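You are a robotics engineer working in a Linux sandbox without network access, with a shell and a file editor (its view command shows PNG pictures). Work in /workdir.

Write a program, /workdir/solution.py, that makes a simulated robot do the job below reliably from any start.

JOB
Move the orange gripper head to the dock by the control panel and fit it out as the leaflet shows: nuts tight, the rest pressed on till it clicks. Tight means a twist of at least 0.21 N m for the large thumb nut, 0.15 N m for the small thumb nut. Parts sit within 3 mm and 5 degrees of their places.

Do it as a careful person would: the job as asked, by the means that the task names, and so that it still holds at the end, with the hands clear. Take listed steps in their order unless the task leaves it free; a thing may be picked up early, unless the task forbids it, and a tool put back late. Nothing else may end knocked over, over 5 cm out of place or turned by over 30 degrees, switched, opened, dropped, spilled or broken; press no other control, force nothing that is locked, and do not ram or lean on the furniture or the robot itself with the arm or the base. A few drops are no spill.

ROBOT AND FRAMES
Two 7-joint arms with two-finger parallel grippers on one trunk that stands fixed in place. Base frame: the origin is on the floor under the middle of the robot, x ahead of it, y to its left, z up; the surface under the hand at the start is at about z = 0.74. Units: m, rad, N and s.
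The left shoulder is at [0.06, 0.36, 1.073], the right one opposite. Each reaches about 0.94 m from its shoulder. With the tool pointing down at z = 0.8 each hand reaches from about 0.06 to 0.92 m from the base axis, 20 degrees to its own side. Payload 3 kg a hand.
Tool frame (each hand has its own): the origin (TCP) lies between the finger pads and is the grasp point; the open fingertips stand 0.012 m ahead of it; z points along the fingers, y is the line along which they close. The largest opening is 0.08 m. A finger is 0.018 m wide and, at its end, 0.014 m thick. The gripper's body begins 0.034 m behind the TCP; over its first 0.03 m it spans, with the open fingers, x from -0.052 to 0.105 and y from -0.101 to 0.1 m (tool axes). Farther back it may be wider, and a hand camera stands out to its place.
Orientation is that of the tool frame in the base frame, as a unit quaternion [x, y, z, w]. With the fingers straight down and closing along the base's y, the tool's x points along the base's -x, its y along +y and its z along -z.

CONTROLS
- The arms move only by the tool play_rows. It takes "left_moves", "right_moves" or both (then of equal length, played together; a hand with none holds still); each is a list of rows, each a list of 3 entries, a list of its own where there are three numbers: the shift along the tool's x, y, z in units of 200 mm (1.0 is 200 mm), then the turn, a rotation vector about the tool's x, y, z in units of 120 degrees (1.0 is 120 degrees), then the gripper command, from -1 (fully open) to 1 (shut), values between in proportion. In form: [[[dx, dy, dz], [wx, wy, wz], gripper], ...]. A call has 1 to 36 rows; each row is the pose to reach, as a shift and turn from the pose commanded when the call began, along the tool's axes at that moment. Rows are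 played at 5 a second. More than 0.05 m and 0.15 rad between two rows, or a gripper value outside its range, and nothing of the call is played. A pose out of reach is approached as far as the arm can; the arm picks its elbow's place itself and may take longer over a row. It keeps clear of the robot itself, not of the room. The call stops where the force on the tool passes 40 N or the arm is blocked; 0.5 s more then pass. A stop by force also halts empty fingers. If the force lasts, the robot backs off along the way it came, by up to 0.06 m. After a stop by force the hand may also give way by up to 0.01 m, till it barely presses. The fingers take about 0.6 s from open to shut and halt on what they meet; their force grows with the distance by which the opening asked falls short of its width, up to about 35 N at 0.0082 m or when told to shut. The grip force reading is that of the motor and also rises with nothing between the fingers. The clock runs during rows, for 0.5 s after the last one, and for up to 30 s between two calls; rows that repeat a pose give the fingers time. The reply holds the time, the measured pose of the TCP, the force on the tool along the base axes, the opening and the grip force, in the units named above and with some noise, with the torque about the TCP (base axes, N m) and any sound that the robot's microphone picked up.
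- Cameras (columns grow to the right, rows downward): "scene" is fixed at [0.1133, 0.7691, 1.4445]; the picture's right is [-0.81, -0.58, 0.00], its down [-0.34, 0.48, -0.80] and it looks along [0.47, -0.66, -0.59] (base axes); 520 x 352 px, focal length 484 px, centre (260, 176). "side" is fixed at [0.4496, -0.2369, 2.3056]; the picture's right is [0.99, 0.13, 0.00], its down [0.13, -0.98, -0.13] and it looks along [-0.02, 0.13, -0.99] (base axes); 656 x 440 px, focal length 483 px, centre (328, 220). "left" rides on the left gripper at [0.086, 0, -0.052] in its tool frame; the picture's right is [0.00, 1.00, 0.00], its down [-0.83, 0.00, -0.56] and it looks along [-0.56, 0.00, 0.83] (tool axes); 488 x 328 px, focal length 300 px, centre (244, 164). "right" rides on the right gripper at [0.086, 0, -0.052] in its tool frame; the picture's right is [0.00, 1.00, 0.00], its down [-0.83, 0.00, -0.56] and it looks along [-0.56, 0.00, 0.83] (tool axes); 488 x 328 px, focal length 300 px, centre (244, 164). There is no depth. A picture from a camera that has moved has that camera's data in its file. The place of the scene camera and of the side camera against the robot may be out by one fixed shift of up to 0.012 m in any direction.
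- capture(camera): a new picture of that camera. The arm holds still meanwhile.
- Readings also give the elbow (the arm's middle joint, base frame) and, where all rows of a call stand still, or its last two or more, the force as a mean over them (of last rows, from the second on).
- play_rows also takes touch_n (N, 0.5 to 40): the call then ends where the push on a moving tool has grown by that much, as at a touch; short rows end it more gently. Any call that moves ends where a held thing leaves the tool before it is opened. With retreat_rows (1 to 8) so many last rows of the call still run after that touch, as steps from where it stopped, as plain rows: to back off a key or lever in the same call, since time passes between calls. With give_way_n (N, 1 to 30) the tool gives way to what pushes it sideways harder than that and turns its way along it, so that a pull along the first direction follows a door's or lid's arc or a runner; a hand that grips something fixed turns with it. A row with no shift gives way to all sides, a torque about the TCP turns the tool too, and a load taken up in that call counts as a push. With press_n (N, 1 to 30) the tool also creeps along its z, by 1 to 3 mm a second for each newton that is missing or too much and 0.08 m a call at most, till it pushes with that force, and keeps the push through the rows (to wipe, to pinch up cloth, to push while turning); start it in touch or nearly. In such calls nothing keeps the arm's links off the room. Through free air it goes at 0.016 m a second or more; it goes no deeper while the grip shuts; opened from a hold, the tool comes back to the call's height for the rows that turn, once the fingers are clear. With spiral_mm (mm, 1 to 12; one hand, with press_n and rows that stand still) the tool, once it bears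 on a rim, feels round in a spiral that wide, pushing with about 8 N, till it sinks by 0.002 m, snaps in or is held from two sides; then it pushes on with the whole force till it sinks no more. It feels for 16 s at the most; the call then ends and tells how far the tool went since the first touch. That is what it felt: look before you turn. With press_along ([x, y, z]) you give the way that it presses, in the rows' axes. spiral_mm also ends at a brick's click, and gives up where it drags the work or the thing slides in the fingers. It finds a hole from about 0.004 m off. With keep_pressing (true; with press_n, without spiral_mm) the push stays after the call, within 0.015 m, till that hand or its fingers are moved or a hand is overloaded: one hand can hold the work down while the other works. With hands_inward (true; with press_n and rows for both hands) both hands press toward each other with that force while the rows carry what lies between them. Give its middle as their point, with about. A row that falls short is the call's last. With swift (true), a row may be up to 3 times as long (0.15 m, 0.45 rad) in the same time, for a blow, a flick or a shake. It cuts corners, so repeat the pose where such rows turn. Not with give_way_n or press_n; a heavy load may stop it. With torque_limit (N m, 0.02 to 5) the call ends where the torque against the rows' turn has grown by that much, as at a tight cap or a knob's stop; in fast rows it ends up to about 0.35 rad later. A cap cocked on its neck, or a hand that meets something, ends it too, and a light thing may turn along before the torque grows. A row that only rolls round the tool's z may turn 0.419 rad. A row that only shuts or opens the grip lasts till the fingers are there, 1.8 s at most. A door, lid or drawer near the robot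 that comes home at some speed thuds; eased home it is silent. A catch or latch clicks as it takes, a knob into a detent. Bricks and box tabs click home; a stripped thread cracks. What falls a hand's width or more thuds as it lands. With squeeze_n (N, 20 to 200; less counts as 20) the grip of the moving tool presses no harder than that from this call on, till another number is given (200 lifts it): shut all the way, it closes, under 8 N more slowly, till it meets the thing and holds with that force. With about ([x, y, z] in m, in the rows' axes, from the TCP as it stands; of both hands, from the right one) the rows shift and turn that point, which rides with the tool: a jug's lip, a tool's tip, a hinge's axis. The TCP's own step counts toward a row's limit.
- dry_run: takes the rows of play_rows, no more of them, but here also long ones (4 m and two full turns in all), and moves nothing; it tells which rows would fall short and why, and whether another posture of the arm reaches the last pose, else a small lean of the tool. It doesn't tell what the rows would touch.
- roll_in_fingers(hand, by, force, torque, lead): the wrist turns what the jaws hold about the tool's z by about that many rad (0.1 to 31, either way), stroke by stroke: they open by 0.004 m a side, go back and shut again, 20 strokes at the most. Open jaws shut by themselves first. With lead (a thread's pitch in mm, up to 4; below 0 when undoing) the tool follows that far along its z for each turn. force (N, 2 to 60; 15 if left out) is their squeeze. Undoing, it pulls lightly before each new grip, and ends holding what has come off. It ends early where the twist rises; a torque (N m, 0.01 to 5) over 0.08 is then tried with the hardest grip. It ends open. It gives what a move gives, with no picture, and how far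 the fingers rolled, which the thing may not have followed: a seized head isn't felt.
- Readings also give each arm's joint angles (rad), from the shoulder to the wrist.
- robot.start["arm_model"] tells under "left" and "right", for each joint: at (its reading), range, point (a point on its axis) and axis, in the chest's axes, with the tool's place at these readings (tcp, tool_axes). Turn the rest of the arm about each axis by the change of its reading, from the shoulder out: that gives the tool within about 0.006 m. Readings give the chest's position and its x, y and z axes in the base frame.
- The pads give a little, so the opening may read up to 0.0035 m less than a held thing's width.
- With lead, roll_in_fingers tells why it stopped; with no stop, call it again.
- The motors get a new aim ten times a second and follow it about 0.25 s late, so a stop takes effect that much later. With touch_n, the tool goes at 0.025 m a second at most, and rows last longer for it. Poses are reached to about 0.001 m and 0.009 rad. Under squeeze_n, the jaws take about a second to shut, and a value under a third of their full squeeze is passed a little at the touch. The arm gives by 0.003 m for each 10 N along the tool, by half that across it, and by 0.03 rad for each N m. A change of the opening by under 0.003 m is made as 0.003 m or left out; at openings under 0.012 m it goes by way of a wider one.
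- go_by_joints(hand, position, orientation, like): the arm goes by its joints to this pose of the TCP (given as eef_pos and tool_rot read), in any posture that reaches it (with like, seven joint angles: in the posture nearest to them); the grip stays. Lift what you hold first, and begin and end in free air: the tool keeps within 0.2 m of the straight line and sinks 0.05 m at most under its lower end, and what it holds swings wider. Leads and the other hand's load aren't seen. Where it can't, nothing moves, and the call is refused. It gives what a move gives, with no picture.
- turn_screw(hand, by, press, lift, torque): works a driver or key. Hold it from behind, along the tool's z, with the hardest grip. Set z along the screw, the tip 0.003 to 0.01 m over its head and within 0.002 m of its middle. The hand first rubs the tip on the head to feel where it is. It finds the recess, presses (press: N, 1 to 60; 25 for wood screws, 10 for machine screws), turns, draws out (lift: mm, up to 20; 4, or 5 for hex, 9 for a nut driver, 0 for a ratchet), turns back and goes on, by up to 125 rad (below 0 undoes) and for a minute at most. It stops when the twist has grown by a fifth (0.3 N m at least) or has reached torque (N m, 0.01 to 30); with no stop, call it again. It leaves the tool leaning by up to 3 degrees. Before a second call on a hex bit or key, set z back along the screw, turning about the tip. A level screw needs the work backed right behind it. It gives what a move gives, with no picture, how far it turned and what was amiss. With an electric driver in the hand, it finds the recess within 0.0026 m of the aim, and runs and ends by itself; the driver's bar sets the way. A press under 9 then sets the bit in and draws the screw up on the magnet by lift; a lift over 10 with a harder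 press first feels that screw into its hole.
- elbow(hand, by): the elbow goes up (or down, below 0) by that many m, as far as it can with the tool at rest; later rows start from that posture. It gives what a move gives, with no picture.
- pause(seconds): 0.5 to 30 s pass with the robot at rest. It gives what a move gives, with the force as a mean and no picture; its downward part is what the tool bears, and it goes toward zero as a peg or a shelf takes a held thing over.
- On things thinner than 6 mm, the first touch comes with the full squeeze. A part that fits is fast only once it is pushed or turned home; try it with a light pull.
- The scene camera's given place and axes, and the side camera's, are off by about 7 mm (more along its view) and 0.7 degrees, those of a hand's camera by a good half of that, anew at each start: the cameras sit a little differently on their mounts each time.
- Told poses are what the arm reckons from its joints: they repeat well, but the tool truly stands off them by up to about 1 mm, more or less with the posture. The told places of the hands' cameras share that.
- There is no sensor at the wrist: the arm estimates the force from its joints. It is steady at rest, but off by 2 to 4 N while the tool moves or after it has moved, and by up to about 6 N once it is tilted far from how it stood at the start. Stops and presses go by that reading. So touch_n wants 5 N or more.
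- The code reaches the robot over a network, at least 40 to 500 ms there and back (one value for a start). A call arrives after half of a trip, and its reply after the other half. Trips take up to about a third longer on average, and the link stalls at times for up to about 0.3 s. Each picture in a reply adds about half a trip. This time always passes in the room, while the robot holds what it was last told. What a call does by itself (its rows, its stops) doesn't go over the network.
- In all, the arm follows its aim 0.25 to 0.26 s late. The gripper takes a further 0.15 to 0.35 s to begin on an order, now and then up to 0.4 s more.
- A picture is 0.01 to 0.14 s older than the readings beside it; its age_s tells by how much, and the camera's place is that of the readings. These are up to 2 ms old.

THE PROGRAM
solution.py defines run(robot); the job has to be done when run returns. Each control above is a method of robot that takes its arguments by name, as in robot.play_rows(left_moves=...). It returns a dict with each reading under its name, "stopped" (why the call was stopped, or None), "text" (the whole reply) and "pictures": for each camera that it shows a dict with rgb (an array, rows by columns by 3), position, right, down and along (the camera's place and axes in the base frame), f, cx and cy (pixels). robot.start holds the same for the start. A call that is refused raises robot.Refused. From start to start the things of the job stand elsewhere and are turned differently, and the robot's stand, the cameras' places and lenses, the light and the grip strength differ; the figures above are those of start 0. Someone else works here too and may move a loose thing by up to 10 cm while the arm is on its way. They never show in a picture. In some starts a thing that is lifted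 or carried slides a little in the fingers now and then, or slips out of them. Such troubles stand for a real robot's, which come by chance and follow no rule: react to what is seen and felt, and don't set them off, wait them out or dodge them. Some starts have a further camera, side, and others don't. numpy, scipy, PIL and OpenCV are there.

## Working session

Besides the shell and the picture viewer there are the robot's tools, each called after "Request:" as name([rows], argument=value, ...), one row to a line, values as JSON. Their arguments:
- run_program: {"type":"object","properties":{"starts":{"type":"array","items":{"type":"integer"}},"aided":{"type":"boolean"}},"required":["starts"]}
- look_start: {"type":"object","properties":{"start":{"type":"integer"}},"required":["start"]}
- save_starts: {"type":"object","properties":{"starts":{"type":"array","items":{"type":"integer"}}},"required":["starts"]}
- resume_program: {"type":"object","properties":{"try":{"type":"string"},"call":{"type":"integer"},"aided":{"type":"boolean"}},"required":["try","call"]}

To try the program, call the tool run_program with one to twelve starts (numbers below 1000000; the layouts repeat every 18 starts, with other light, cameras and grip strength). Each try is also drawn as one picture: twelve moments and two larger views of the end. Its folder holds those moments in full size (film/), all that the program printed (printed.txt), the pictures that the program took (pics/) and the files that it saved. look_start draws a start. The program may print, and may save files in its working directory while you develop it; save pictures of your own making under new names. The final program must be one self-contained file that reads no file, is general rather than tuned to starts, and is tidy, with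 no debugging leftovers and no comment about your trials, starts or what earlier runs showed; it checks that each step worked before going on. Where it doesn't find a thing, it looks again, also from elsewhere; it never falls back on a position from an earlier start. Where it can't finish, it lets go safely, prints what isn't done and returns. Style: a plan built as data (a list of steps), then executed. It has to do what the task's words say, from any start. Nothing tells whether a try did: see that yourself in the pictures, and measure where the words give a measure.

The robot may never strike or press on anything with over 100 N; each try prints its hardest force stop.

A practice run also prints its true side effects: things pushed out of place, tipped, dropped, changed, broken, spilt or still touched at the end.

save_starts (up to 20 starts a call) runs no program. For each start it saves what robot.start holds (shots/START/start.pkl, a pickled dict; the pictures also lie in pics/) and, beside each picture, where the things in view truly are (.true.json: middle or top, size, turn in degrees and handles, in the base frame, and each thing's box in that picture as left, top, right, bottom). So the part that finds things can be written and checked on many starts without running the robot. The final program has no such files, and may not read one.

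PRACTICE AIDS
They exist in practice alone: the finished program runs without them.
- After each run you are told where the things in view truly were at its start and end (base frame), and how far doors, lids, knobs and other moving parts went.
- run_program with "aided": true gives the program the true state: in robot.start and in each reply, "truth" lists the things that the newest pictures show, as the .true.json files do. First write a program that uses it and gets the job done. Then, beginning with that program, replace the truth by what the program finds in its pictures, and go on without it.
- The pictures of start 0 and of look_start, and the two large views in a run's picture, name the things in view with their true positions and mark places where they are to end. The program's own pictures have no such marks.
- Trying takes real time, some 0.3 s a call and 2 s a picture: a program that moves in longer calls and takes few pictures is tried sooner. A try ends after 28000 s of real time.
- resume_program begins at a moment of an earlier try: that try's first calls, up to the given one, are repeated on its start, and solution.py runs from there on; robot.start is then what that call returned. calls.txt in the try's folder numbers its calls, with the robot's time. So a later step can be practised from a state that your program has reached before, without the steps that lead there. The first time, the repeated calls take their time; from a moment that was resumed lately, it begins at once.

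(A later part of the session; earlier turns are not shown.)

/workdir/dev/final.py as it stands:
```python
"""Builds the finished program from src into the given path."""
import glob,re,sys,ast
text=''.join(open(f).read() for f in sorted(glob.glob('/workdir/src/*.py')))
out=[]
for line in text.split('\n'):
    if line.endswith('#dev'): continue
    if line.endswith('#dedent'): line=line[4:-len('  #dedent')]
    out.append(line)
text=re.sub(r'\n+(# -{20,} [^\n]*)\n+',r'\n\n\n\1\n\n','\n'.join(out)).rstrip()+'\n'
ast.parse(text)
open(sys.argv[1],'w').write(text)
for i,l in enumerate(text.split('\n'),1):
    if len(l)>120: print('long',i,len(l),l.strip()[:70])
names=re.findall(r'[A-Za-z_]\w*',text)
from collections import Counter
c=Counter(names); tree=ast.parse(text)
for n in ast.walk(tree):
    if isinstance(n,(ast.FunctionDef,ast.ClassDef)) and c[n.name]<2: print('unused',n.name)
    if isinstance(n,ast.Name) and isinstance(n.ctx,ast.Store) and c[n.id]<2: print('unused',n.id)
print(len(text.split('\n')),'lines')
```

Request:
resume_program(try="024_start302", call=674)

```text
start 302: the program ran to its end; ended at 1841 s after 189 calls; force stops 0; side effects: none; picture: runs/027_start302/film.png
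truly, at the start (base frame, m): orange gripper head middle [0.505, 0.419, 0.795], turned 104.0 degrees; gripper finger middle [0.612, -0.147, 0.754], turned -21.0 degrees; gripper finger middle [0.538, -0.449, 0.754], turned 125.0 degrees; large thumb nut middle [0.399, -0.079, 0.75], turned 70.0 degrees; large thumb nut middle [0.502, -0.274, 0.75], turned -155.0 degrees; small thumb nut middle [0.582, -0.072, 0.749], turned -66.0 degrees; small thumb nut middle [0.494, -0.218, 0.749], turned 101.0 degrees; yellow part pusher middle [0.584, 0.175, 0.76], turned 144.0 degrees; black finger tip middle [0.709, -0.122, 0.757], turned -77.0 degrees; black finger tip middle [0.716, -0.183, 0.757], turned 16.0 degrees; black finger tip middle [0.605, -0.298, 0.757], turned 72.0 degrees; black finger tip middle [0.772, -0.435, 0.757], turned 63.0 degrees; blue air coupling middle [0.466, -0.101, 0.757], turned 63.0 degrees; blue air coupling middle [0.546, -0.2, 0.757], turned -27.0 degrees; leaflet middle [0.831, 0.347, 0.873], turned -87.0 degrees; notebook middle [0.9, -0.3, 0.746], turned -82.0 degrees
truly, at the end (base frame, m): orange gripper head middle [0.58, 0.04, 0.803], turned 90.0 degrees; gripper finger middle [0.58, 0.084, 0.835], turned 89.0 degrees; gripper finger middle [0.581, -0.005, 0.835], turned -90.0 degrees; large thumb nut middle [0.512, 0.04, 0.778], turned 104.0 degrees; large thumb nut middle [0.648, 0.04, 0.778], turned -62.0 degrees; small thumb nut middle [0.58, -0.018, 0.844], turned -80.0 degrees; small thumb nut middle [0.58, 0.098, 0.844], turned 100.0 degrees; yellow part pusher middle [0.58, 0.04, 0.835], turned 145.0 degrees; black finger tip middle [0.551, 0.013, 0.852], turned -110.0 degrees; black finger tip middle [0.55, 0.067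, 0.852], turned 120.0 degrees; black finger tip middle [0.61, 0.066, 0.852], turned 71.0 degrees; black finger tip middle [0.611, 0.012, 0.852], turned 150.0 degrees; blue air coupling middle [0.58, 0.133, 0.807], turned 63.0 degrees; blue air coupling middle [0.58, -0.053, 0.807], turned 4.0 degrees; leaflet middle [0.831, 0.347, 0.873], turned -87.0 degrees
189 t=1841 end
```

```bash
cd /workdir; cut -c1-260 runs/027_start302/notes.txt | head -90
```

```text
12 t=1448 identify: kind=black finger tip fits=(([606.6 -73.3 743.7 y81.3 t48.4] 0.664 0.479) ([606.4 -58.0 743.7 y5.3 t9.9] 0.985 0.323))
12 t=1448 examined: kind=black finger tip near=[0.5799, 0.0412, 0.755] seen=[606.6 -73.3 743.7 y81.3 t48.4] up=0.664 score=0.479
26 t=1476 identify: kind=black finger tip fits=(([610.1 -48.6 766.2 y-98.2 t48.5] -0.662 0.945) ([607.6 -71.0 744.9 y104.6 t25.5] 0.903 0.573))
26 t=1476 again: kind=black finger tip seen=[610.1 -48.6 766.2 y-98.2 t48.5] up=-0.662 score=0.945
26 t=1476 doubt: kind=black finger tip
32 t=1499 drag: kind=black finger tip arm=right cost=5.495 at=[610.1 -48.6 766.2 y-98.2 t48.5] tool=[575.4 -86.1 786.1 y135.0 t25.8] shift=[0.0115, -0.0277, 0.0]
    35 play_rows: stopped in row 9 (right hand): the force on the tool changed by as much as was asked; the commanded pose now l | 
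35 t=1539 touched: tool=[575.4 -86.1 786.1 y135.0 t25.8] at=[576.4 -85.9 787.0 y135.1 t25.8]
36 t=1544 dragged: at=[587.6 -113.3 786.9 y135.1 t25.8]
46 t=1567 identify: kind=black finger tip fits=(([640.6 -137.6 746.9 y172.8 t90.0] 0.001 1.029) ([611.8 -133.3 744.5 y-31.4 t20.8] 0.935 0.493))
46 t=1567 examined: kind=black finger tip near=[0.6083, -0.0612, 0.755] seen=[640.6 -137.6 746.9 y172.8 t90.0] up=0.001 score=1.029
57 t=1590 identify: kind=black finger tip fits=(([640.2 -136.7 747.2 y172.8 t89.9] -0.001 1.029) ([633.7 -136.4 740.6 y138.1 t7.7] 0.991 0.414))
57 t=1590 again: kind=black finger tip seen=[640.2 -136.7 747.2 y172.8 t89.9] up=-0.001 score=1.029
57 t=1590 relay: kind=black finger tip arm=right cost=16.121 at=[640.2 -136.7 747.2 y172.8 t89.9] to=[434.0 -215.8 748.9 y-160.0 t88.3]
60 t=1601 hover: kind=black finger tip was=[640.2 -136.7 747.2 y172.8 t89.9] seen=()
60 t=1601 tracked: kind=black finger tip seen=[640.1 -137.0 747.2 y172.8 t89.9] share=1.000
63 t=1607 close: kind=black finger tip was=[640.1 -137.0 747.2 y172.8 t89.9] seen=[641.0 -137.0 747.2 y172.4 t89.9] share=1.000
68 t=1612 gripped: kind=black finger tip held=[-16.1 0.0 8.8 y179.9 t88.3] opening=0.014
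71 t=1621 in hand: kind=black finger tip change=[-0.0003, -0.0001, 0.0011] share=1.000 held=[-16.1 0.0 8.8 y179.9 t88.3] seen=[434.5 -216.7 793.9 y20.1 t88.4]
73 t=1624 put: kind=black finger tip tool=[449.5 -210.2 756.6 y-160.1 t0.2] at=[449.2 -210.4 756.4 y-160.0 t0.6] joints=[0.147, 0.403, 0.134, 2.601, -0.433, 0.15, -2.791]
84 t=1644 identify: kind=black finger tip fits=(([434.6 -215.6 747.0 y19.8 t89.9] -0.001 1.035) ([317.5 -229.5 778.8 y20.0 t56.2] 0.556 -0.014) ([440.1 -213.0 740.9 y-8.8 t9.7] 0.986 0.462))
84 t=1644 examined: kind=black finger tip near=[0.4498, -0.2103, 0.755] seen=[434.6 -215.6 747.0 y19.8 t89.9] up=-0.001 score=1.035
84 t=1644 relay: kind=black finger tip arm=left cost=13.600 at=[434.6 -215.6 747.0 y19.8 t89.9] to=[409.3 -14.1 746.5 y-100.0 t14.3]
89 t=1664 hover: kind=black finger tip was=[434.6 -215.6 747.0 y19.8 t89.9] seen=()
89 t=1664 tracked: kind=black finger tip seen=[434.9 -215.4 747.0 y19.9 t89.9] share=1.000
92 t=1670 close: kind=black finger tip was=[434.9 -215.4 747.0 y19.9 t89.9] seen=[433.3 -215.8 747.0 y18.7 t89.9] share=0.851
94 t=1672 gripped: kind=black finger tip held=[-16.4 0.0 13.5 y179.9 t74.5] opening=0.014
96 t=1678 in hand: kind=black finger tip change=[0.0004, -0.0008, -0.001] share=1.000 held=[-16.4 0.0 13.5 y179.9 t74.5] seen=[409.9 -14.7 790.5 y79.7 t14.8]
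98 t=1682 put: kind=black finger tip tool=[408.2 -16.8 768.4 y-99.9 t60.2] at=[408.2 -17.0 768.2 y-99.8 t60.3] joints=[1.262, 0.909, -0.248, 1.648, -0.421, 1.484, -0.489]
114 t=1710 identify: kind=black finger tip fits=(([408.5 -14.9 740.0 y14.3 t0.0] 1.000 0.930) ([318.0 -70.6 763.0 y172.1 t7.5] 0.992 -0.009) ([293.2 21.2 773.1 y63.4 t12.4] 0.977 -0.084) ([408.5 -14.9 740.0 y4.0 t0.0] 1.000 0.929))
114 t=1710 examined: kind=black finger tip near=[0.4099, -0.0102, 0.755] seen=[408.5 -14.9 740.0 y14.3 t0.0] up=1.000 score=0.930
114 t=1710 move: kind=black finger tip arm=right cost=0.586 at=[408.5 -14.9 740.0 y14.3 t0.0] to=[550.8 11.9 834.7 y-90.2 t0.0]
116 t=1718 hover: kind=black finger tip was=[408.5 -14.9 740.0 y14.3 t0.0] seen=(([408.4 -15.6 740.0 y-0.0 t0.0] 0.930))
116 t=1718 tracked: kind=black finger tip seen=[408.4 -15.6 740.0 y-0.0 t0.0] share=1.000
119 t=1723 close: kind=black finger tip was=[408.4 -15.6 740.0 y-0.0 t0.0] seen=[408.5 -14.8 740.0 y-0.0 t0.0] share=1.000
124 t=1728 gripped: kind=black finger tip held=[0.2 -0.1 27.1 y90.0 t0.3] opening=0.014
126 t=1732 in hand: kind=black finger tip change=[0.0003, 0.0001, -0.0027] share=1.000 held=[0.2 -0.1 27.1 y90.0 t0.3] seen=[551.6 12.9 853.3 y-45.0 t0.3]
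126 t=1732 base: kind=gripper finger was=[580.7 -5.2 820.7 y-90.2 t0.0] seen=[580.7 -5.1 820.8 y-89.9 t0.0] share=0.974
    128 play_rows: stopped in row 5 (right hand): the force on the tool changed by as much as was asked; the commanded pose now l | 
128 t=1736 lowered: kind=black finger tip tool=[550.5 12.0 864.6 y45.1 t0.3] at=[550.8 12.8 872.7 y45.0 t0.3] seat=[550.6 11.9 834.8 y-89.9 t0.0]
    129 play_rows: stopped in row 2 (right hand): it sank and bears again, or is held from two sides; the commanded pose is now t | snap
129 t=1740 pressed: z=0.835 at=[551.4 12.4 834.4 y-44.8 t0.9] heard=snap
130 t=1743 pressed: z=0.835 at=[552.1 13.0 834.0 y-44.9 t0.5] heard=snap
133 t=1746 seated: kind=black finger tip was=[550.6 11.9 834.8 y-89.9 t0.0] seen=[550.7 12.1 834.7 y-89.9 t0.1] share=0.943
133 t=1746 move: kind=blue air coupling arm=left cost=1.135 at=[463.8 -100.8 740.0 y0.0 t0.0] to=[580.7 134.2 789.6 y89.9 t0.0]
137 t=1756 hover: kind=blue air coupling was=[463.8 -100.8 740.0 y0.0 t0.0] seen=(([466.7 -99.5 740.0 y-0.0 t0.0] 0.948))
137 t=1756 tracked: kind=blue air coupling seen=[466.8 -99.4 740.0 y-0.0 t0.0] share=0.978
141 t=1763 close: kind=blue air coupling was=[466.8 -99.4 740.0 y-0.0 t0.0] seen=[466.3 -100.3 740.0 y-0.0 t0.0] share=1.000
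145 t=1767 gripped: kind=blue air coupling held=[-0.2 0.0 29.5 y-90.2 t0.3] opening=0.017
147 t=1773 in hand: kind=blue air coupling change=[0.0004, 0.0011, 0.0014] share=1.000 held=[-0.2 0.0 29.5 y-90.2 t0.3] seen=[582.1 134.5 813.7 y-0.0 t0.7]
147 t=1773 base: kind=orange gripper head was=[580.5 41.2 759.6 y89.9 t0.0] seen=[580.1 40.8 759.9 y89.9 t0.0] share=0.573
    152 play_rows: stopped in row 3 (left hand): the force on the tool changed by as much as was asked; the commanded pose now li | 
152 t=1778 lowered: kind=blue air coupling tool=[579.9 133.0 818.0 y-90.3 t0.7] at=[580.5 132.6 831.4 y-90.2 t0.4] seat=[580.3 133.8 789.9 y89.9 t0.0]
    153 play_rows: stopped in row 2 (left hand): it sank and bears again, or is held from two sides; the commanded pose is now th | snap
153 t=1782 pressed: z=0.790 at=[580.5 134.0 790.9 y-0.3 t0.0] heard=snap
154 t=1785 pressed: z=0.790 at=[580.7 133.5 787.8 y-0.5 t0.2] heard=snap
157 t=1788 seated: kind=blue air coupling was=[580.3 133.8 789.9 y89.9 t0.0] seen=[580.7 134.1 790.0 y89.9 t0.2] share=1.000
157 t=1788 move: kind=blue air coupling arm=right cost=1.633 at=[547.4 -199.5 740.0 y-0.0 t0.0] to=[580.3 -51.8 789.6 y89.9 t0.0]
160 t=1794 hover: kind=blue air coupling was=[547.4 -199.5 740.0 y-0.0 t0.0] seen=(([545.2 -200.0 740.0 y0.0 t0.0] 0.944))
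160 t=1794 tracked: kind=blue air coupling seen=[545.2 -200.0 740.0 y0.0 t0.0] share=0.978
163 t=1800 close: kind=blue air coupling was=[545.2 -200.0 740.0 y0.0 t0.0] seen=[545.9 -199.8 740.0 y0.0 t0.0] share=0.873
167 t=1804 gripped: kind=blue air coupling held=[-0.1 0.0 28.8 y59.9 t0.1] opening=0.017
169 t=1809 in hand: kind=blue air coupling change=[-0.0, -0.001, 0.0015] share=1.000 held=[-0.1 0.0 28.8 y59.9 t0.1] seen=[580.1 -52.4 813.2 y29.9 t0.3]
169 t=1809 base: kind=orange gripper head was=[580.5 41.2 759.6 y89.9 t0.0] seen=[580.4 39.9 759.8 y89.9 t0.0] share=0.638
    174 play_rows: stopped in row 3 (right hand): the force on the tool changed by as much as was asked; the commanded pose now l | 
174 t=1814 lowered: kind=blue air coupling tool=[580.2 -52.2 817.1 y89.8 t0.4] at=[580.4 -52.3 830.7 y89.8 t0.6] seat=[580.2 -53.1 789.8 y89.9 t0.0]
    175 play_rows: stopped in row 2 (right hand): it sank and bears again, or is held from two sides; the commanded pose is now t | snap
175 t=1818 pressed: z=0.790 at=[580.1 -54.1 790.8 y29.9 t0.6] heard=snap
176 t=1821 pressed: z=0.790 at=[580.3 -53.7 789.1 y29.9 t0.5] heard=snap
179 t=1825 seated: kind=blue air coupling was=[580.2 -53.1 789.8 y89.9 t0.0] seen=[580.5 -53.6 790.0 y89.9 t0.2] share=1.000
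189 t=1841 seated: kind=large thumb nut was=[511.4 40.8 767.6 y89.9 t0.0] seen=[511.8 41.1 767.5 y89.9 t0.0] share=0.879
189 t=1841 seated: kind=large thumb nut was=[648.9 39.7 767.7 y89.9 t0.0] seen=[648.9 39.7 767.7 y89.9 t0.0] share=0.000
189 t=1841 seated: kind=large thumb nut was=[648.9 39.7 767.7 y89.9 t0.0] seen=[648.3 40.5 767.6 y89.9 t0.0] share=1.000
189 t=1841 seated: kind=gripper finger was=[579.9 83.5 820.6 y89.3 t0.0] seen=[579.8 84.6 820.7 y89.1 t0.0] share=1.000
189 t=1841 seated: kind=gripper finger was=[580.7 -5.2 820.7 y-90.2 t0.0] seen=[580.5 -4.3 820.7 y-89.8 t0.0] share=0.980
189 t=1841 seated: kind=small thumb nut was=[580.6 99.2 834.6 y89.9 t0.0] seen=[580.3 98.8 834.6 y89.9 t0.0] share=0.864
189 t=1841 seated: kind=small thumb nut was=[580.3 -18.3 834.7 y89.8 t0.1] seen=[581.4 -17.9 834.7 y89.8 t0.1] share=0.739
189 t=1841 seated: kind=yellow part pusher was=[580.8 41.3 814.8 y89.9 t0.0] seen=[580.7 40.4 814.7 y89.9 t0.0] share=0.914
189 t=1841 seated: kind=black finger tip was=[609.1 66.1 834.6 y88.9 t0.0] seen=[610.0 67.0 834.7 y88.9 t0.0] share=1.000
189 t=1841 seated: kind=black finger tip was=[550.2 67.2 834.4 y89.0 t0.0] seen=[550.2 68.4 834.3 y89.0 t0.0] share=0.938
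189 t=1841 seated: kind=black finger tip was=[610.7 11.8 834.8 y-90.2 t0.0] seen=[611.1 12.8 834.8 y-90.2 t0.0] share=1.000
189 t=1841 seated: kind=black finger tip was=[550.6 11.9 834.8 y-89.9 t0.0] seen=[550.8 13.2 834.7 y-89.9 t0.0] share=1.000
189 t=1841 seated: kind=blue air coupling was=[580.3 133.8 789.9 y89.9 t0.0] seen=[580.0 133.5 789.9 y89.9 t0.0] share=0.885
189 t=1841 seated: kind=blue air coupling was=[580.2 -53.1 789.8 y89.9 t0.0] seen=[580.0 -52.9 789.8 y89.9 t0.0] share=1.000
189 t=1841 end: 
```

View /workdir/runs/027_start302/film.png

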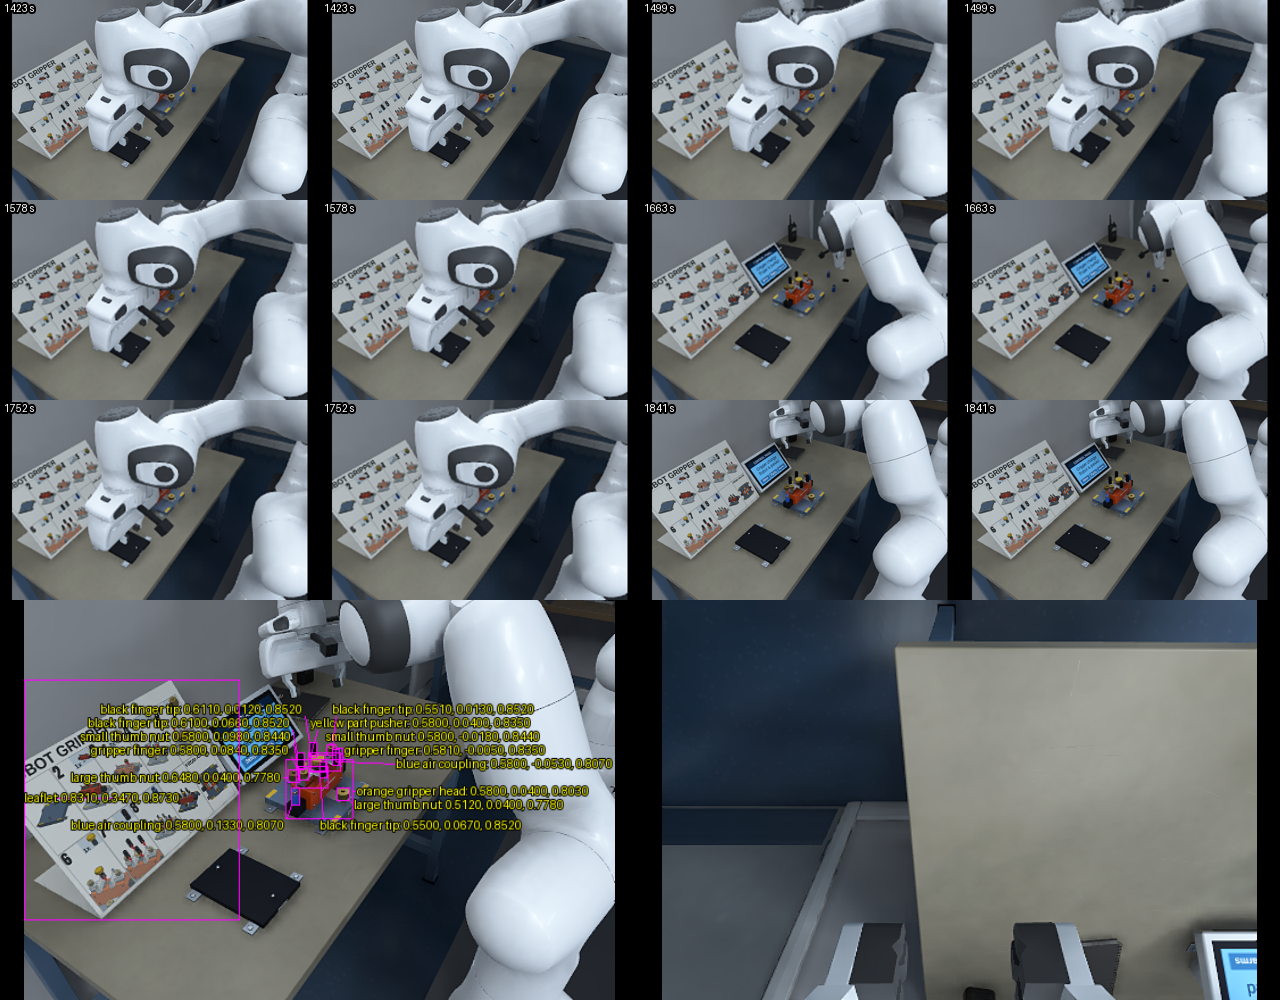

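```bash
cd /workdir; cp -r src tmp/src_v7; python3 dev/final.py solution.py; wc solution.py; sed -n 1,560p solution.py
```

```text
2103 lines
 2102 12094 99661 solution.py
"""Mount the orange gripper head on the dock and fit it out as the leaflet shows.

Both hand cameras are first calibrated on the dock's yellow marks. Every part is
then found by colour, measured by fitting its edges, measured again in the fingers,
and set in its place under force control. Lengths are in metres, angles in radians,
and a pose is a 4 x 4 matrix in the base frame.
"""
import itertools
import math
from contextlib import suppress
from dataclasses import dataclass, replace
from functools import cached_property

import cv2
import numpy as np
from scipy import ndimage
from scipy.optimize import least_squares
from scipy.spatial import ConvexHull, KDTree
from scipy.spatial.transform import Rotation

TABLE = 0.74
DOCK_TOP = TABLE + 0.020


class Trouble(Exception):
    """An attempt at a step did not work out."""


# ---------------------------------------------------------------- geometry

def pose(position=(0, 0, 0), rotvec=(0, 0, 0)):
    result = np.eye(4)
    result[:3, :3] = Rotation.from_rotvec(np.array(rotvec, float)).as_matrix()
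    result[:3, 3] = position
    return result


def level(x, y, z, yaw=0.0):
    return pose((x, y, z), (0, 0, yaw))


def raised(frame, height):
    return level(0, 0, height) @ frame


def at_height(frame, z):
    return raised(frame, z - frame[2, 3])


def apply(frame, points):
    return np.asarray(points) @ frame[:3, :3].T + frame[:3, 3]


def inverse(frame):
    return np.linalg.inv(frame)


def rotvec_of(frame):
    return Rotation.from_matrix(frame[:3, :3]).as_rotvec()


def yaw_of(frame):
    return math.atan2(-frame[0, 1], frame[1, 1])


def tilt_of(frame):
    """The angle between the frame's z axis and the vertical, up or down."""
    return math.acos(min(1.0, abs(frame[2, 2])))


def wrap(angle, period=2 * math.pi):
    return (angle + period / 2) % period - period / 2


def length(vector):
    return float(np.linalg.norm(vector))


def apart(a, b):
    """The distance between two poses, seen from above."""
    return length(a[:2, 3] - b[:2, 3])


DOWN = pose(rotvec=(0, math.pi, 0))


def tool_at(x, y, z, yaw=0.0, lean=0.0):
    """The tool pointing down; at yaw 0 its camera is on the robot's side, and a lean raises the camera."""
    return level(x, y, z, yaw) @ DOWN @ pose(rotvec=(0, lean, 0))


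def straightened(tool):
    return tool_at(*tool[:3, 3], yaw_of(tool))


# ---------------------------------------------------------------- shapes

# Colour weights that are high inside a thing and low beside it; ANY takes every change of colour.
ANY, DARK, YELLOW = (0, 0, 0), (-0.33, -0.33, -0.33), (-0.2, 1.15, -0.95)
BLUE, ORANGE = (-0.8, -0.2, 1.0), (0.8, -0.6, -0.2)


def millimetres(values):
    return np.array(values, float) / 1000


def block(x, y, z):
    """The corners of a box, from its ranges in mm."""
    return millimetres(list(itertools.product(x, y, z)))


def ring(radius, z, x=0, y=0, count=36):
    angles = np.linspace(0, 2 * math.pi, count, endpoint=False)
    return millimetres(np.column_stack([x + radius * np.cos(angles), y + radius * np.sin(angles),
                                        np.full(count, z)]))


def turned(*profile, x=0, y=0):
    """Points on a convex round piece, from pairs of radius and height in mm."""
    return np.vstack([ring(radius, z, x, y) for radius, z in profile])


def rounded(corners, radius):
    directions = np.array([d for d in itertools.product((-1, -0.4, 0, 0.4, 1), repeat=3) if max(map(abs, d)) == 1])
    directions = directions / np.linalg.norm(directions, axis=1, keepdims=True)
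    inner = corners - np.sign(corners - corners.mean(0)) * radius / 1000
    return (inner[:, None] + directions * radius / 1000).reshape(-1, 3)


def flat(z, *corners):
    return millimetres([(x, y, z) for x, y in corners])


@dataclass(eq=False)
class Edge:
    """A closed line to look for: a flat loop (anticlockwise as it is seen) or the outline of a convex piece."""
    points: np.ndarray
    tint: tuple
    solid: bool = False
    hidden_by: tuple = ()


@dataclass(eq=False)
class Kind:
    """A kind of part. Its frame lies in the middle of its foot, with z up.

    pieces are convex, each with a colour; the first is the one to recognise it and to grip it by.
    more_edges help to tell how it lies when it has fallen over.
    """
    name: str
    pieces: list
    colours: list
    edges: list
    width: float = 0.0
    grip_point: tuple = (0, 0, 0)
    symmetry: int = 24
    more_edges: tuple = ()

    @property
    def round(self):
        return self.symmetry > 2

    @cached_property
    def spins(self):
        """Turns about its axis that leave it looking the same."""
        return [level(0, 0, 0, 2 * math.pi * i / self.symmetry) for i in range(self.symmetry)]

    @cached_property
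    def points(self):
        return np.vstack(self.pieces)

    @cached_property
    def height(self):
        return self.points[:, 2].max()

    @cached_property
    def middles(self):
        return np.array([(piece.min(0) + piece.max(0)) / 2 for piece in self.pieces])

    @cached_property
    def centre(self):
        """The middle of what it is recognised by."""
        return self.middles[:1 if self.round else 2].mean(0)

    @cached_property
    def safe_tilt(self):
        """A tilt from which it falls back onto its foot."""
        return 0.7 * math.atan2(self.points[self.points[:, 2] == 0, 0].max(), 0.6 * self.height)


@dataclass(eq=False)
class Part:
    kind: Kind
    frame: np.ndarray
    score: float = 1.0

    @property
    def pieces(self):
        return [apply(self.frame, piece) for piece in self.kind.pieces]

    @property
    def middle(self):
        return apply(self.frame, (0, 0, self.kind.height / 2))

    @property
    def bottom(self):
        return apply(self.frame, self.kind.points)[:, 2].min()

    @property
    def upright(self):
        return self.frame[2, 2] > math.cos(0.12)

    @property
    def standing(self):
        """Whether it stands upright on the bench itself."""
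        return self.upright and abs(self.frame[2, 3] - TABLE) < 0.003

    @property
    def propped(self):
        """Whether it would topple if nothing held it up."""
        points = 1000 * (self.kind.points - self.kind.centre) @ self.frame[:3, :3].T
        feet = points[points[:, 2] < points[:, 2].min() + 3, :2].astype(np.float32)
        return cv2.pointPolygonTest(cv2.convexHull(feet), (0, 0), True) < -10

    @property
    def edges(self):
        return [*self.kind.edges, *(() if self.upright else self.kind.more_edges)]


def make_nut(name, diameter, height, foot, bore):
    body, collar = turned((diameter / 2, 4), (diameter / 2, height)), turned((foot / 2, 0), (foot / 2, 4))
    edges = [Edge(body, YELLOW, True, (collar,)), Edge(collar, YELLOW, True, (body,))]
    top, bottom = ring(bore / 2, height), ring(bore / 2, 0)[::-1]
    return Kind(name, [body, collar, top, bottom], ["yellow", "yellow", "dark", "dark"], edges,
                diameter / 1000, (0, 0, 0.019), more_edges=(Edge(top, DARK), Edge(bottom, DARK)))


def make_tip():
    body = turned((8, 0), (8, 32), (6.2, 34))
    return Kind("black finger tip", [body], ["black"], [Edge(body, DARK, True)], 0.016, (0, 0, 0.027))


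def make_coupling():
    sleeve, neck, cap = turned((9, 0), (9, 26)), turned((7.5, 26), (7.5, 34)), turned((7, 34), (7, 37.3))
    edges = [Edge(sleeve, BLUE, True, (neck, cap)), Edge(cap, BLUE, True, (sleeve,))]
    return Kind("blue air coupling", [sleeve, neck, cap], ["blue", "any", "blue"], edges, 0.018, (0, 0, 0.029))


def make_pusher():
    cap, foot = turned((16.2, 31), (16.2, 39), (15.2, 40)), turned((9, 0), (9, 16))
    spring = turned((7, 16), (7, 31))
    edges = [Edge(cap, YELLOW, True, (foot, spring)), Edge(foot, DARK, True, (cap, spring))]
    return Kind("yellow part pusher", [cap, foot, spring], ["yellow", "dark", "any"], edges, 0.032, (0, 0, 0.036))


def make_finger():
    top = flat(14, (-25, -39), (-9.5, -39), (-9.5, -11), (25, -11), (25, 11), (-9.5, 11), (-9.5, 39), (-25, 39))
    pins = tuple(turned((4, 14), (4, 28), x=-17, y=y) for y in (-30, 30))
    pieces = [block((-9.5, 25), (-11, 11), (0, 14)), block((-25, -9.5), (-39, 39), (0, 14)), *pins]
    holes = [(3, -2), (3.5, 14)]
    edges = [Edge(top, ANY, False, pins), *(Edge(ring(radius, 14, x), DARK, False, pins) for radius, x in holes)]
    more = [Edge(piece, ANY, True, tuple(other for other in pieces if other is not piece)) for piece in pieces]
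    more += [Edge(ring(radius, 0, x)[::-1], DARK) for radius, x in holes]
    return Kind("gripper finger", pieces, ["any"] * 4, edges, 0.022, (0.005, 0, 0.015), 1, tuple(more))


def make_head():
    body = rounded(block((-69, 69), (-28, 28), (0, 55)), 3)
    bar = block((-16, 16), (-84, 84), (0, 8))
    ends = tuple(block((69 * s, 108 * s), (-15, 15), (0, 30)) for s in (-1, 1))
    jaws = tuple(block((14.5 * s, 69 * s), (-11, 11), (55, 61)) for s in (-1, 1))
    studs = tuple(turned((3, 61), (3, 87), x=58 * s) for s in (-1, 1))
    pins = (turned((4.5, 55), (4.5, 68)), *(turned((2.5, 61), (2.5, 68), x=42 * s) for s in (-1, 1)))
    nipples = tuple(turned((3.5, 30), (3.5, 43), x=93 * s) for s in (-1, 1))
    edges = [Edge(body, ORANGE, True, (*jaws, *studs, *ends)),
             Edge(flat(8, (-16, -84), (16, -84), (16, 84), (-16, 84)), ANY, False, (body,))]
    edges += [Edge(ring(4.5, 8, y=68 * s), DARK, False, (body,)) for s in (-1, 1)]
    edges += [Edge(jaw, tuple(-w for w in ORANGE), True, (*studs, *pins)) for jaw in jaws]
    pieces = [body, bar, *ends, *jaws, *studs, *pins, *nipples]
    colours = ["orange"] + ["any"] * (len(pieces) - 3) + ["yellow"] * 2
    return Kind("orange gripper head", pieces, colours, edges, 0.056, (0, 0, 0.049), 2)


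def make_dock():
    """The dock's frame lies in the middle of its top."""
    marks = [flat(0, (-6, -17), (6, -17), (6, 17), (-6, 17)) + middle for middle in MARK_MIDDLES]
    tabs = [block((55 * s, 85 * s), (85 * t, 104 * t), (-20, -15)) for s in (-1, 1) for t in (-1, 1)]
    pieces = [block((-95, 95), (-85, 85), (-20, 0)), *tabs, *(turned((4, 0), (4, 21), x=x) for x in (-68, 68))]
    return Kind("dock", pieces + marks, ["any"] * len(pieces) + ["yellow"] * 4,
                [Edge(mark, (0.6, 0.5, -0.3)) for mark in marks])


def make_panel():
    """The control panel, whose screen leans back; its frame lies on the bench under the screen's middle."""
    screen = apply(pose((0, 0, 0.0885), (0, -0.89, 0)), flat(0, (-85, -130), (85, -130), (85, 130), (-85, 130)))
    pieces = [block((x, x + 5), (-131, 131), (0, min(158, 93 + 1.235 * x))) for x in range(-54, 75, 5)]
    return Kind("control panel", pieces, ["any"] * len(pieces), [Edge(screen, ANY)])


def make_tray():
    pieces = [block((-90, 90), (-62, 62), (0, 12)), block((-82, 82), (-82, 82), (0, 6)),
              *(turned((4, 12), (4, 22), x=x) for x in (-68, 68))]
    return Kind("tray", pieces, ["any"] * 4, [Edge(flat(12, (-90, -62), (90, -62), (90, 62), (-90, 62)), DARK)])


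MARK_MIDDLES = millimetres(list(itertools.product((-88, 88), (-67, 67), (0,))))
DOCK, HEAD, FINGER = make_dock(), make_head(), make_finger()
PUSHER, TIP, COUPLING = make_pusher(), make_tip(), make_coupling()
LARGE_NUT = make_nut("large thumb nut", 30, 20, 20, 8)
SMALL_NUT = make_nut("small thumb nut", 21, 18, 14, 6)
SMALL_KINDS = (LARGE_NUT, SMALL_NUT, FINGER, PUSHER, TIP, COUPLING)
# The rest of the station, in the dock's frame.
FIXTURES = [Part(make_panel(), level(0.215, -0.05, -0.02)), Part(make_tray(), level(-0.03, 0.31, -0.02))]


def finger_pieces(opening):
    """The robot's own two fingers, in the tool frame."""
    half = opening * 500
    pieces = []
    for s in (-1, 1):
        pieces.append(block((-9, 9), (half * s, (half + 14.5) * s), (-6, 12)))
        pieces.append(np.vstack([block((-9, 9), ((half + 8) * s, (half + 14.5) * s), (-6,)),
                                 block((-10, 10), ((half + 10) * s, (half + 27) * s), (-34, -24))]))
    return pieces


# ---------------------------------------------------------------- arms

CAMERA_LEAN = 0.5975
CAMERA_ON_TOOL = pose((0.0865, 0.0, -0.0526), (0, -CAMERA_LEAN, 0)) @ level(0, 0, 0, math.pi / 2)
UPPER_ARM, FOREARM, FOREARM_KINK, HAND_LENGTH = 0.326, 0.393, 0.21, 0.207
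WRIST_OFFSET, WRIST_RADIUS = 0.088, 0.062
FULL_OPENING = 0.08
SHUT = 0.0
REACH = 0.7
WRIST_RANGE = 2.65
TRAVEL_Z = 0.95
EASY_JOINTS = [-0.44, -0.68, 0.0, 2.75, 0.0, 1.06, -0.44]


class Arm:
    """One arm with its gripper and its camera."""

    def __init__(self, robot, name):
        self.robot, self.name = robot, name
        self.side = 1 if name == "left" else -1
        self.shoulder = np.array([0.06, 0.36 * self.side, 1.073])
        self.home = tool_at(0.36, 0.5 * self.side, 1.05)
        self.asked_opening = FULL_OPENING
        self.mount = np.eye(4)
        self.bench_tones = None
        self.load, self.load_width = None, 0.0
        self.heard = ""
        self.note(robot.start)

    def note(self, reply):
        self.pose = pose(reply[self.name + "_eef_pos"],
                         Rotation.from_quat(reply[self.name + "_tool_rot"]).as_rotvec())
        self.opening = reply[self.name + "_opening"]
        self.joints = reply[self.name + "_joint angles"]
        self.heard += str(reply.get("heard", ""))
        self.leant = "leant on" in reply.get("text", "")
        return reply

    @property
    def carried(self):
        """The load in the base frame; self.load has it in the tool frame."""
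        return Part(self.load.kind, self.pose @ self.load.frame)

    @property
    def holding(self):
        return self.load is not None and abs(self.opening - self.load_width) < 0.003

    @property
    def contorted(self):
        return abs(self.joints[2]) > 1.2 or abs(self.joints[4]) > 2.2 or self.joints[5] < -0.3

    def is_at(self, tool, within):
        error = inverse(tool) @ self.pose
        return length(error[:3, 3]) < within and length(rotvec_of(error)) < 0.05

    def reach(self, tool):
        """The line from the shoulder to the end of the forearm, for this pose."""
        line = apply(tool, (0, 0, -HAND_LENGTH)) - self.shoulder
        outward = line - (line @ tool[:3, 2]) * tool[:3, 2]
        return line - WRIST_OFFSET * outward / length(outward)

    def within_reach(self, tool, spare=0.0):
        line = self.reach(tool)
        return pose(-max(0.0, length(line) - REACH + spare) * line * (1, 1, 0) / length(line[:2])) @ tool

    def bearing(self, frame):
        x, y, _ = frame[:3, 3] - self.shoulder
        return math.atan2(y, x)

    def wrist(self, tool):
        """How far this pose turns the wrist from the middle of its range."""
        return wrap(yaw_of(tool) - self.bearing(tool) + self.side * math.pi / 4)

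    def forearm(self, tool):
        """The forearm's frame for this pose, with the elbow up: x points to the wrist and z upwards."""
        x, y, z = self.reach(tool)
        span = length((x, y, z))
        corner = math.acos(np.clip((span ** 2 + FOREARM ** 2 - UPPER_ARM ** 2) / (2 * span * FOREARM), -1, 1))
        slope = corner + FOREARM_KINK - math.asin(z / span)
        return level(0, 0, 0, math.atan2(y, x)) @ pose(rotvec=(0, slope, 0))

    def wrist_gap(self, tool, cloud):
        """The least gap between the points and the wrist, a drum that lies square to the forearm and the tool."""
        axis = np.cross(tool[:3, 2], self.forearm(tool)[:3, 0])
        axis /= length(axis) + 1e-9
        offsets = cloud - apply(tool, (0, 0, -HAND_LENGTH)) - WRIST_OFFSET * np.cross(tool[:3, 2], axis)
        offsets -= np.clip(offsets @ axis, -0.07, 0.07)[:, None] * axis
        return np.linalg.norm(offsets, axis=1).min(initial=1.0) - WRIST_RADIUS

    def strain(self, tool):
        """How awkward this pose is for the arm; the tool had best bend down from the forearm, in its plane."""
        stretch, wrist = length(self.reach(tool)), self.wrist(tool)
        if stretch > REACH or abs(wrist) > WRIST_RANGE:
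            return math.inf
        forearm = self.forearm(tool)
        _, aside, up = tool[:3, 2] @ forearm[:3, :3]
        if tilt_of(tool) > 0.1:
            x, y, _ = forearm[:3, 0] @ tool[:3, :3]
            wrist += wrap(math.atan2(-y, -x) + self.side * math.pi / 4 - wrist)
        excesses = np.array([stretch - 0.625, abs(wrist) - WRIST_RANGE, up, abs(aside) - 0.5])
        return 0.03 * wrist ** 2 + 3 * tilt_of(tool) + np.maximum(0, excesses) @ (20, 40, 30, 30)

    def raise_elbow(self):
        """Bring the elbow back up if it has drifted to one side."""
        if abs(self.joints[2]) > 0.4:
            with suppress(self.robot.Refused):
                self.note(self.robot.elbow(hand=self.name, by=0.3))

    def unwind(self):
        """Take up an easy posture again, at the home pose."""
        with suppress(self.robot.Refused):
            self.note(self.robot.go_by_joints(hand=self.name, position=self.home[:3, 3].tolist(), like=EASY_JOINTS,
                                              orientation=Rotation.from_matrix(self.home[:3, :3]).as_quat().tolist()))

    def rows(self, steps, **options):
        """Play steps, each a pose relative to the commanded one and an opening."""
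        rows = [[(step[:3, 3] / 0.2).tolist(), (rotvec_of(step) / math.radians(120)).tolist(),
                 1 - 2 * float(opening) / FULL_OPENING] for step, opening in steps]
        self.asked_opening = steps[-1][1]
        return self.note(self.robot.play_rows(**{self.name + "_moves": rows}, **options))

    def path(self, start, goal, stride):
        """Poses on the straight line to goal, the wrist turning the way that its range allows."""
        shift = goal[:3, 3] - start[:3, 3]
        swing = (self.wrist(goal) + self.bearing(goal)) - (self.wrist(start) + self.bearing(start))
        if abs(wrap(swing)) < 0.5:
            swing = wrap(swing)
        rest = rotvec_of(inverse(level(0, 0, 0, swing) @ start) @ goal)
        count = max(1, math.ceil(length(shift) / stride), math.ceil((abs(swing) + length(rest)) / 0.135))
        poses = []
        for part in np.arange(1, count + 1) / count:
            frame = level(0, 0, 0, swing * part) @ start @ pose(rotvec=rest * part)
            frame[:3, 3] = start[:3, 3] + shift * part
            poses.append(frame)
        return poses

    def follow(self, stops, stride=0.04, **options):
        """Move through stops, each a pose and an opening; tells whether nothing stopped the hand."""
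        steps, last = [], self.pose
        for frame, opening in stops:
            steps += [(between, opening) for between in self.path(last, frame, stride)]
            last = frame
        while steps:
            back = inverse(self.pose)
            turns = [length(rotvec_of(back @ frame)) for frame, _ in steps[:36]]
            count = next((i for i, turn in enumerate(turns) if turn > 2.8), len(turns))
            if self.rows([(back @ frame, opening) for frame, opening in steps[:count]], **options)["stopped"]:
                return False
            steps = steps[count:]
            if steps:
                steps[:1] = [(between, steps[0][1]) for between in self.path(self.pose, steps[0][0], 0.048)]
        return True

    def move(self, goal, stride=0.04, **options):
        return self.follow([(goal, self.asked_opening)], stride, **options)

    def settle(self, goal, within=0.0004):
        """Move to goal and take out what the arm falls short by; tells whether it got there freely."""
        for _ in range(4):
            if not self.move(goal, 0.012) or self.leant:
                return False
            error = inverse(goal) @ self.pose
            if length(error[:2, 3]) < within and abs(error[2, 3]) < 0.0015 and length(rotvec_of(error)) < 0.008:
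                break
        return length(error[:3, 3]) < 0.002 and length(rotvec_of(error)) < 0.02

    def grip(self, opening):
        self.rows([(np.eye(4), opening)])

    def feel_in(self, force):
        """Push down, feeling round for the hole."""
        self.rows([(np.eye(4), self.asked_opening)] * 2, press_n=force, spiral_mm=4)

    def press(self, force):
        self.rows([(np.eye(4), self.asked_opening)] * 12, press_n=force)

    def drag(self, shift):
        """Move by a shift along the base's axes, pressing lightly down."""
        axes = self.pose[:3, :3]
        steps = [(pose(part * shift @ axes), self.asked_opening) for part in np.linspace(-0.2, 1, 24).clip(0)]
        self.rows(steps, press_n=6, press_along=(-axes[2]).tolist())

    def roll(self, angle, thread):
        """One stroke in the fingers; tells whether the twist rose."""
        reply = self.note(self.robot.roll_in_fingers(hand=self.name, by=angle, force=15, torque=1.3 * thread.torque,
                                                     lead=1000 * thread.pitch))
        self.asked_opening = self.opening
        return "twist" in (reply["stopped"] or "")

    def aimed_at(self, point, distance, yaw, lean):
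        """The tool pose whose camera has the point in its middle, pulled within reach."""
        tool = tool_at(0, 0, 0, yaw, lean)
        tool[:3, 3] = np.asarray(point) - apply(tool @ CAMERA_ON_TOOL, (0, 0, distance))
        return self.within_reach(tool, 0.04)

    def look(self):
        return Shot(self.robot.capture(camera=self.name)["pictures"][self.name], self)


# ---------------------------------------------------------------- pictures

def disc(radius):
    return cv2.getStructuringElement(cv2.MORPH_ELLIPSE, (2 * radius + 1, 2 * radius + 1))


class Shot:
    """A hand camera's picture, with the pose of the tool that it was taken from."""

    def __init__(self, picture, arm):
        self.arm, self.opening = arm, arm.opening
        self.rgb = np.asarray(picture["rgb"], np.float32)
        self.focal = picture["f"]
        self.centre = np.array([picture["cx"], picture["cy"]]) - 0.5
        axes = np.column_stack([picture["right"], picture["down"], picture["along"]])
        self.tool = pose(rotvec=Rotation.from_matrix(axes).as_rotvec()) @ inverse(CAMERA_ON_TOOL)
        self.tool[:3, 3] = arm.pose[:3, 3]
        self.ignored = np.zeros(self.rgb.shape[:2], np.uint8)

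    @property
    def camera(self):
        return self.tool @ CAMERA_ON_TOOL @ self.arm.mount

    def project(self, points):
        camera = self.camera
        local = (np.asarray(points) - camera[:3, 3]) @ camera[:3, :3]
        return self.centre + self.focal * local[..., :2] / np.maximum(local[..., 2:], 1e-3)

    def rays(self, pixels):
        flat = (np.asarray(pixels, float) - self.centre) / self.focal
        return np.concatenate([flat, np.ones_like(flat[..., :1])], -1) @ self.camera[:3, :3].T

    def on_plane(self, pixels, z):
        rays, origin = self.rays(pixels), self.camera[:3, 3]
        return origin + rays * (z - origin[2]) / np.minimum(rays[..., 2:], -1e-3)
```

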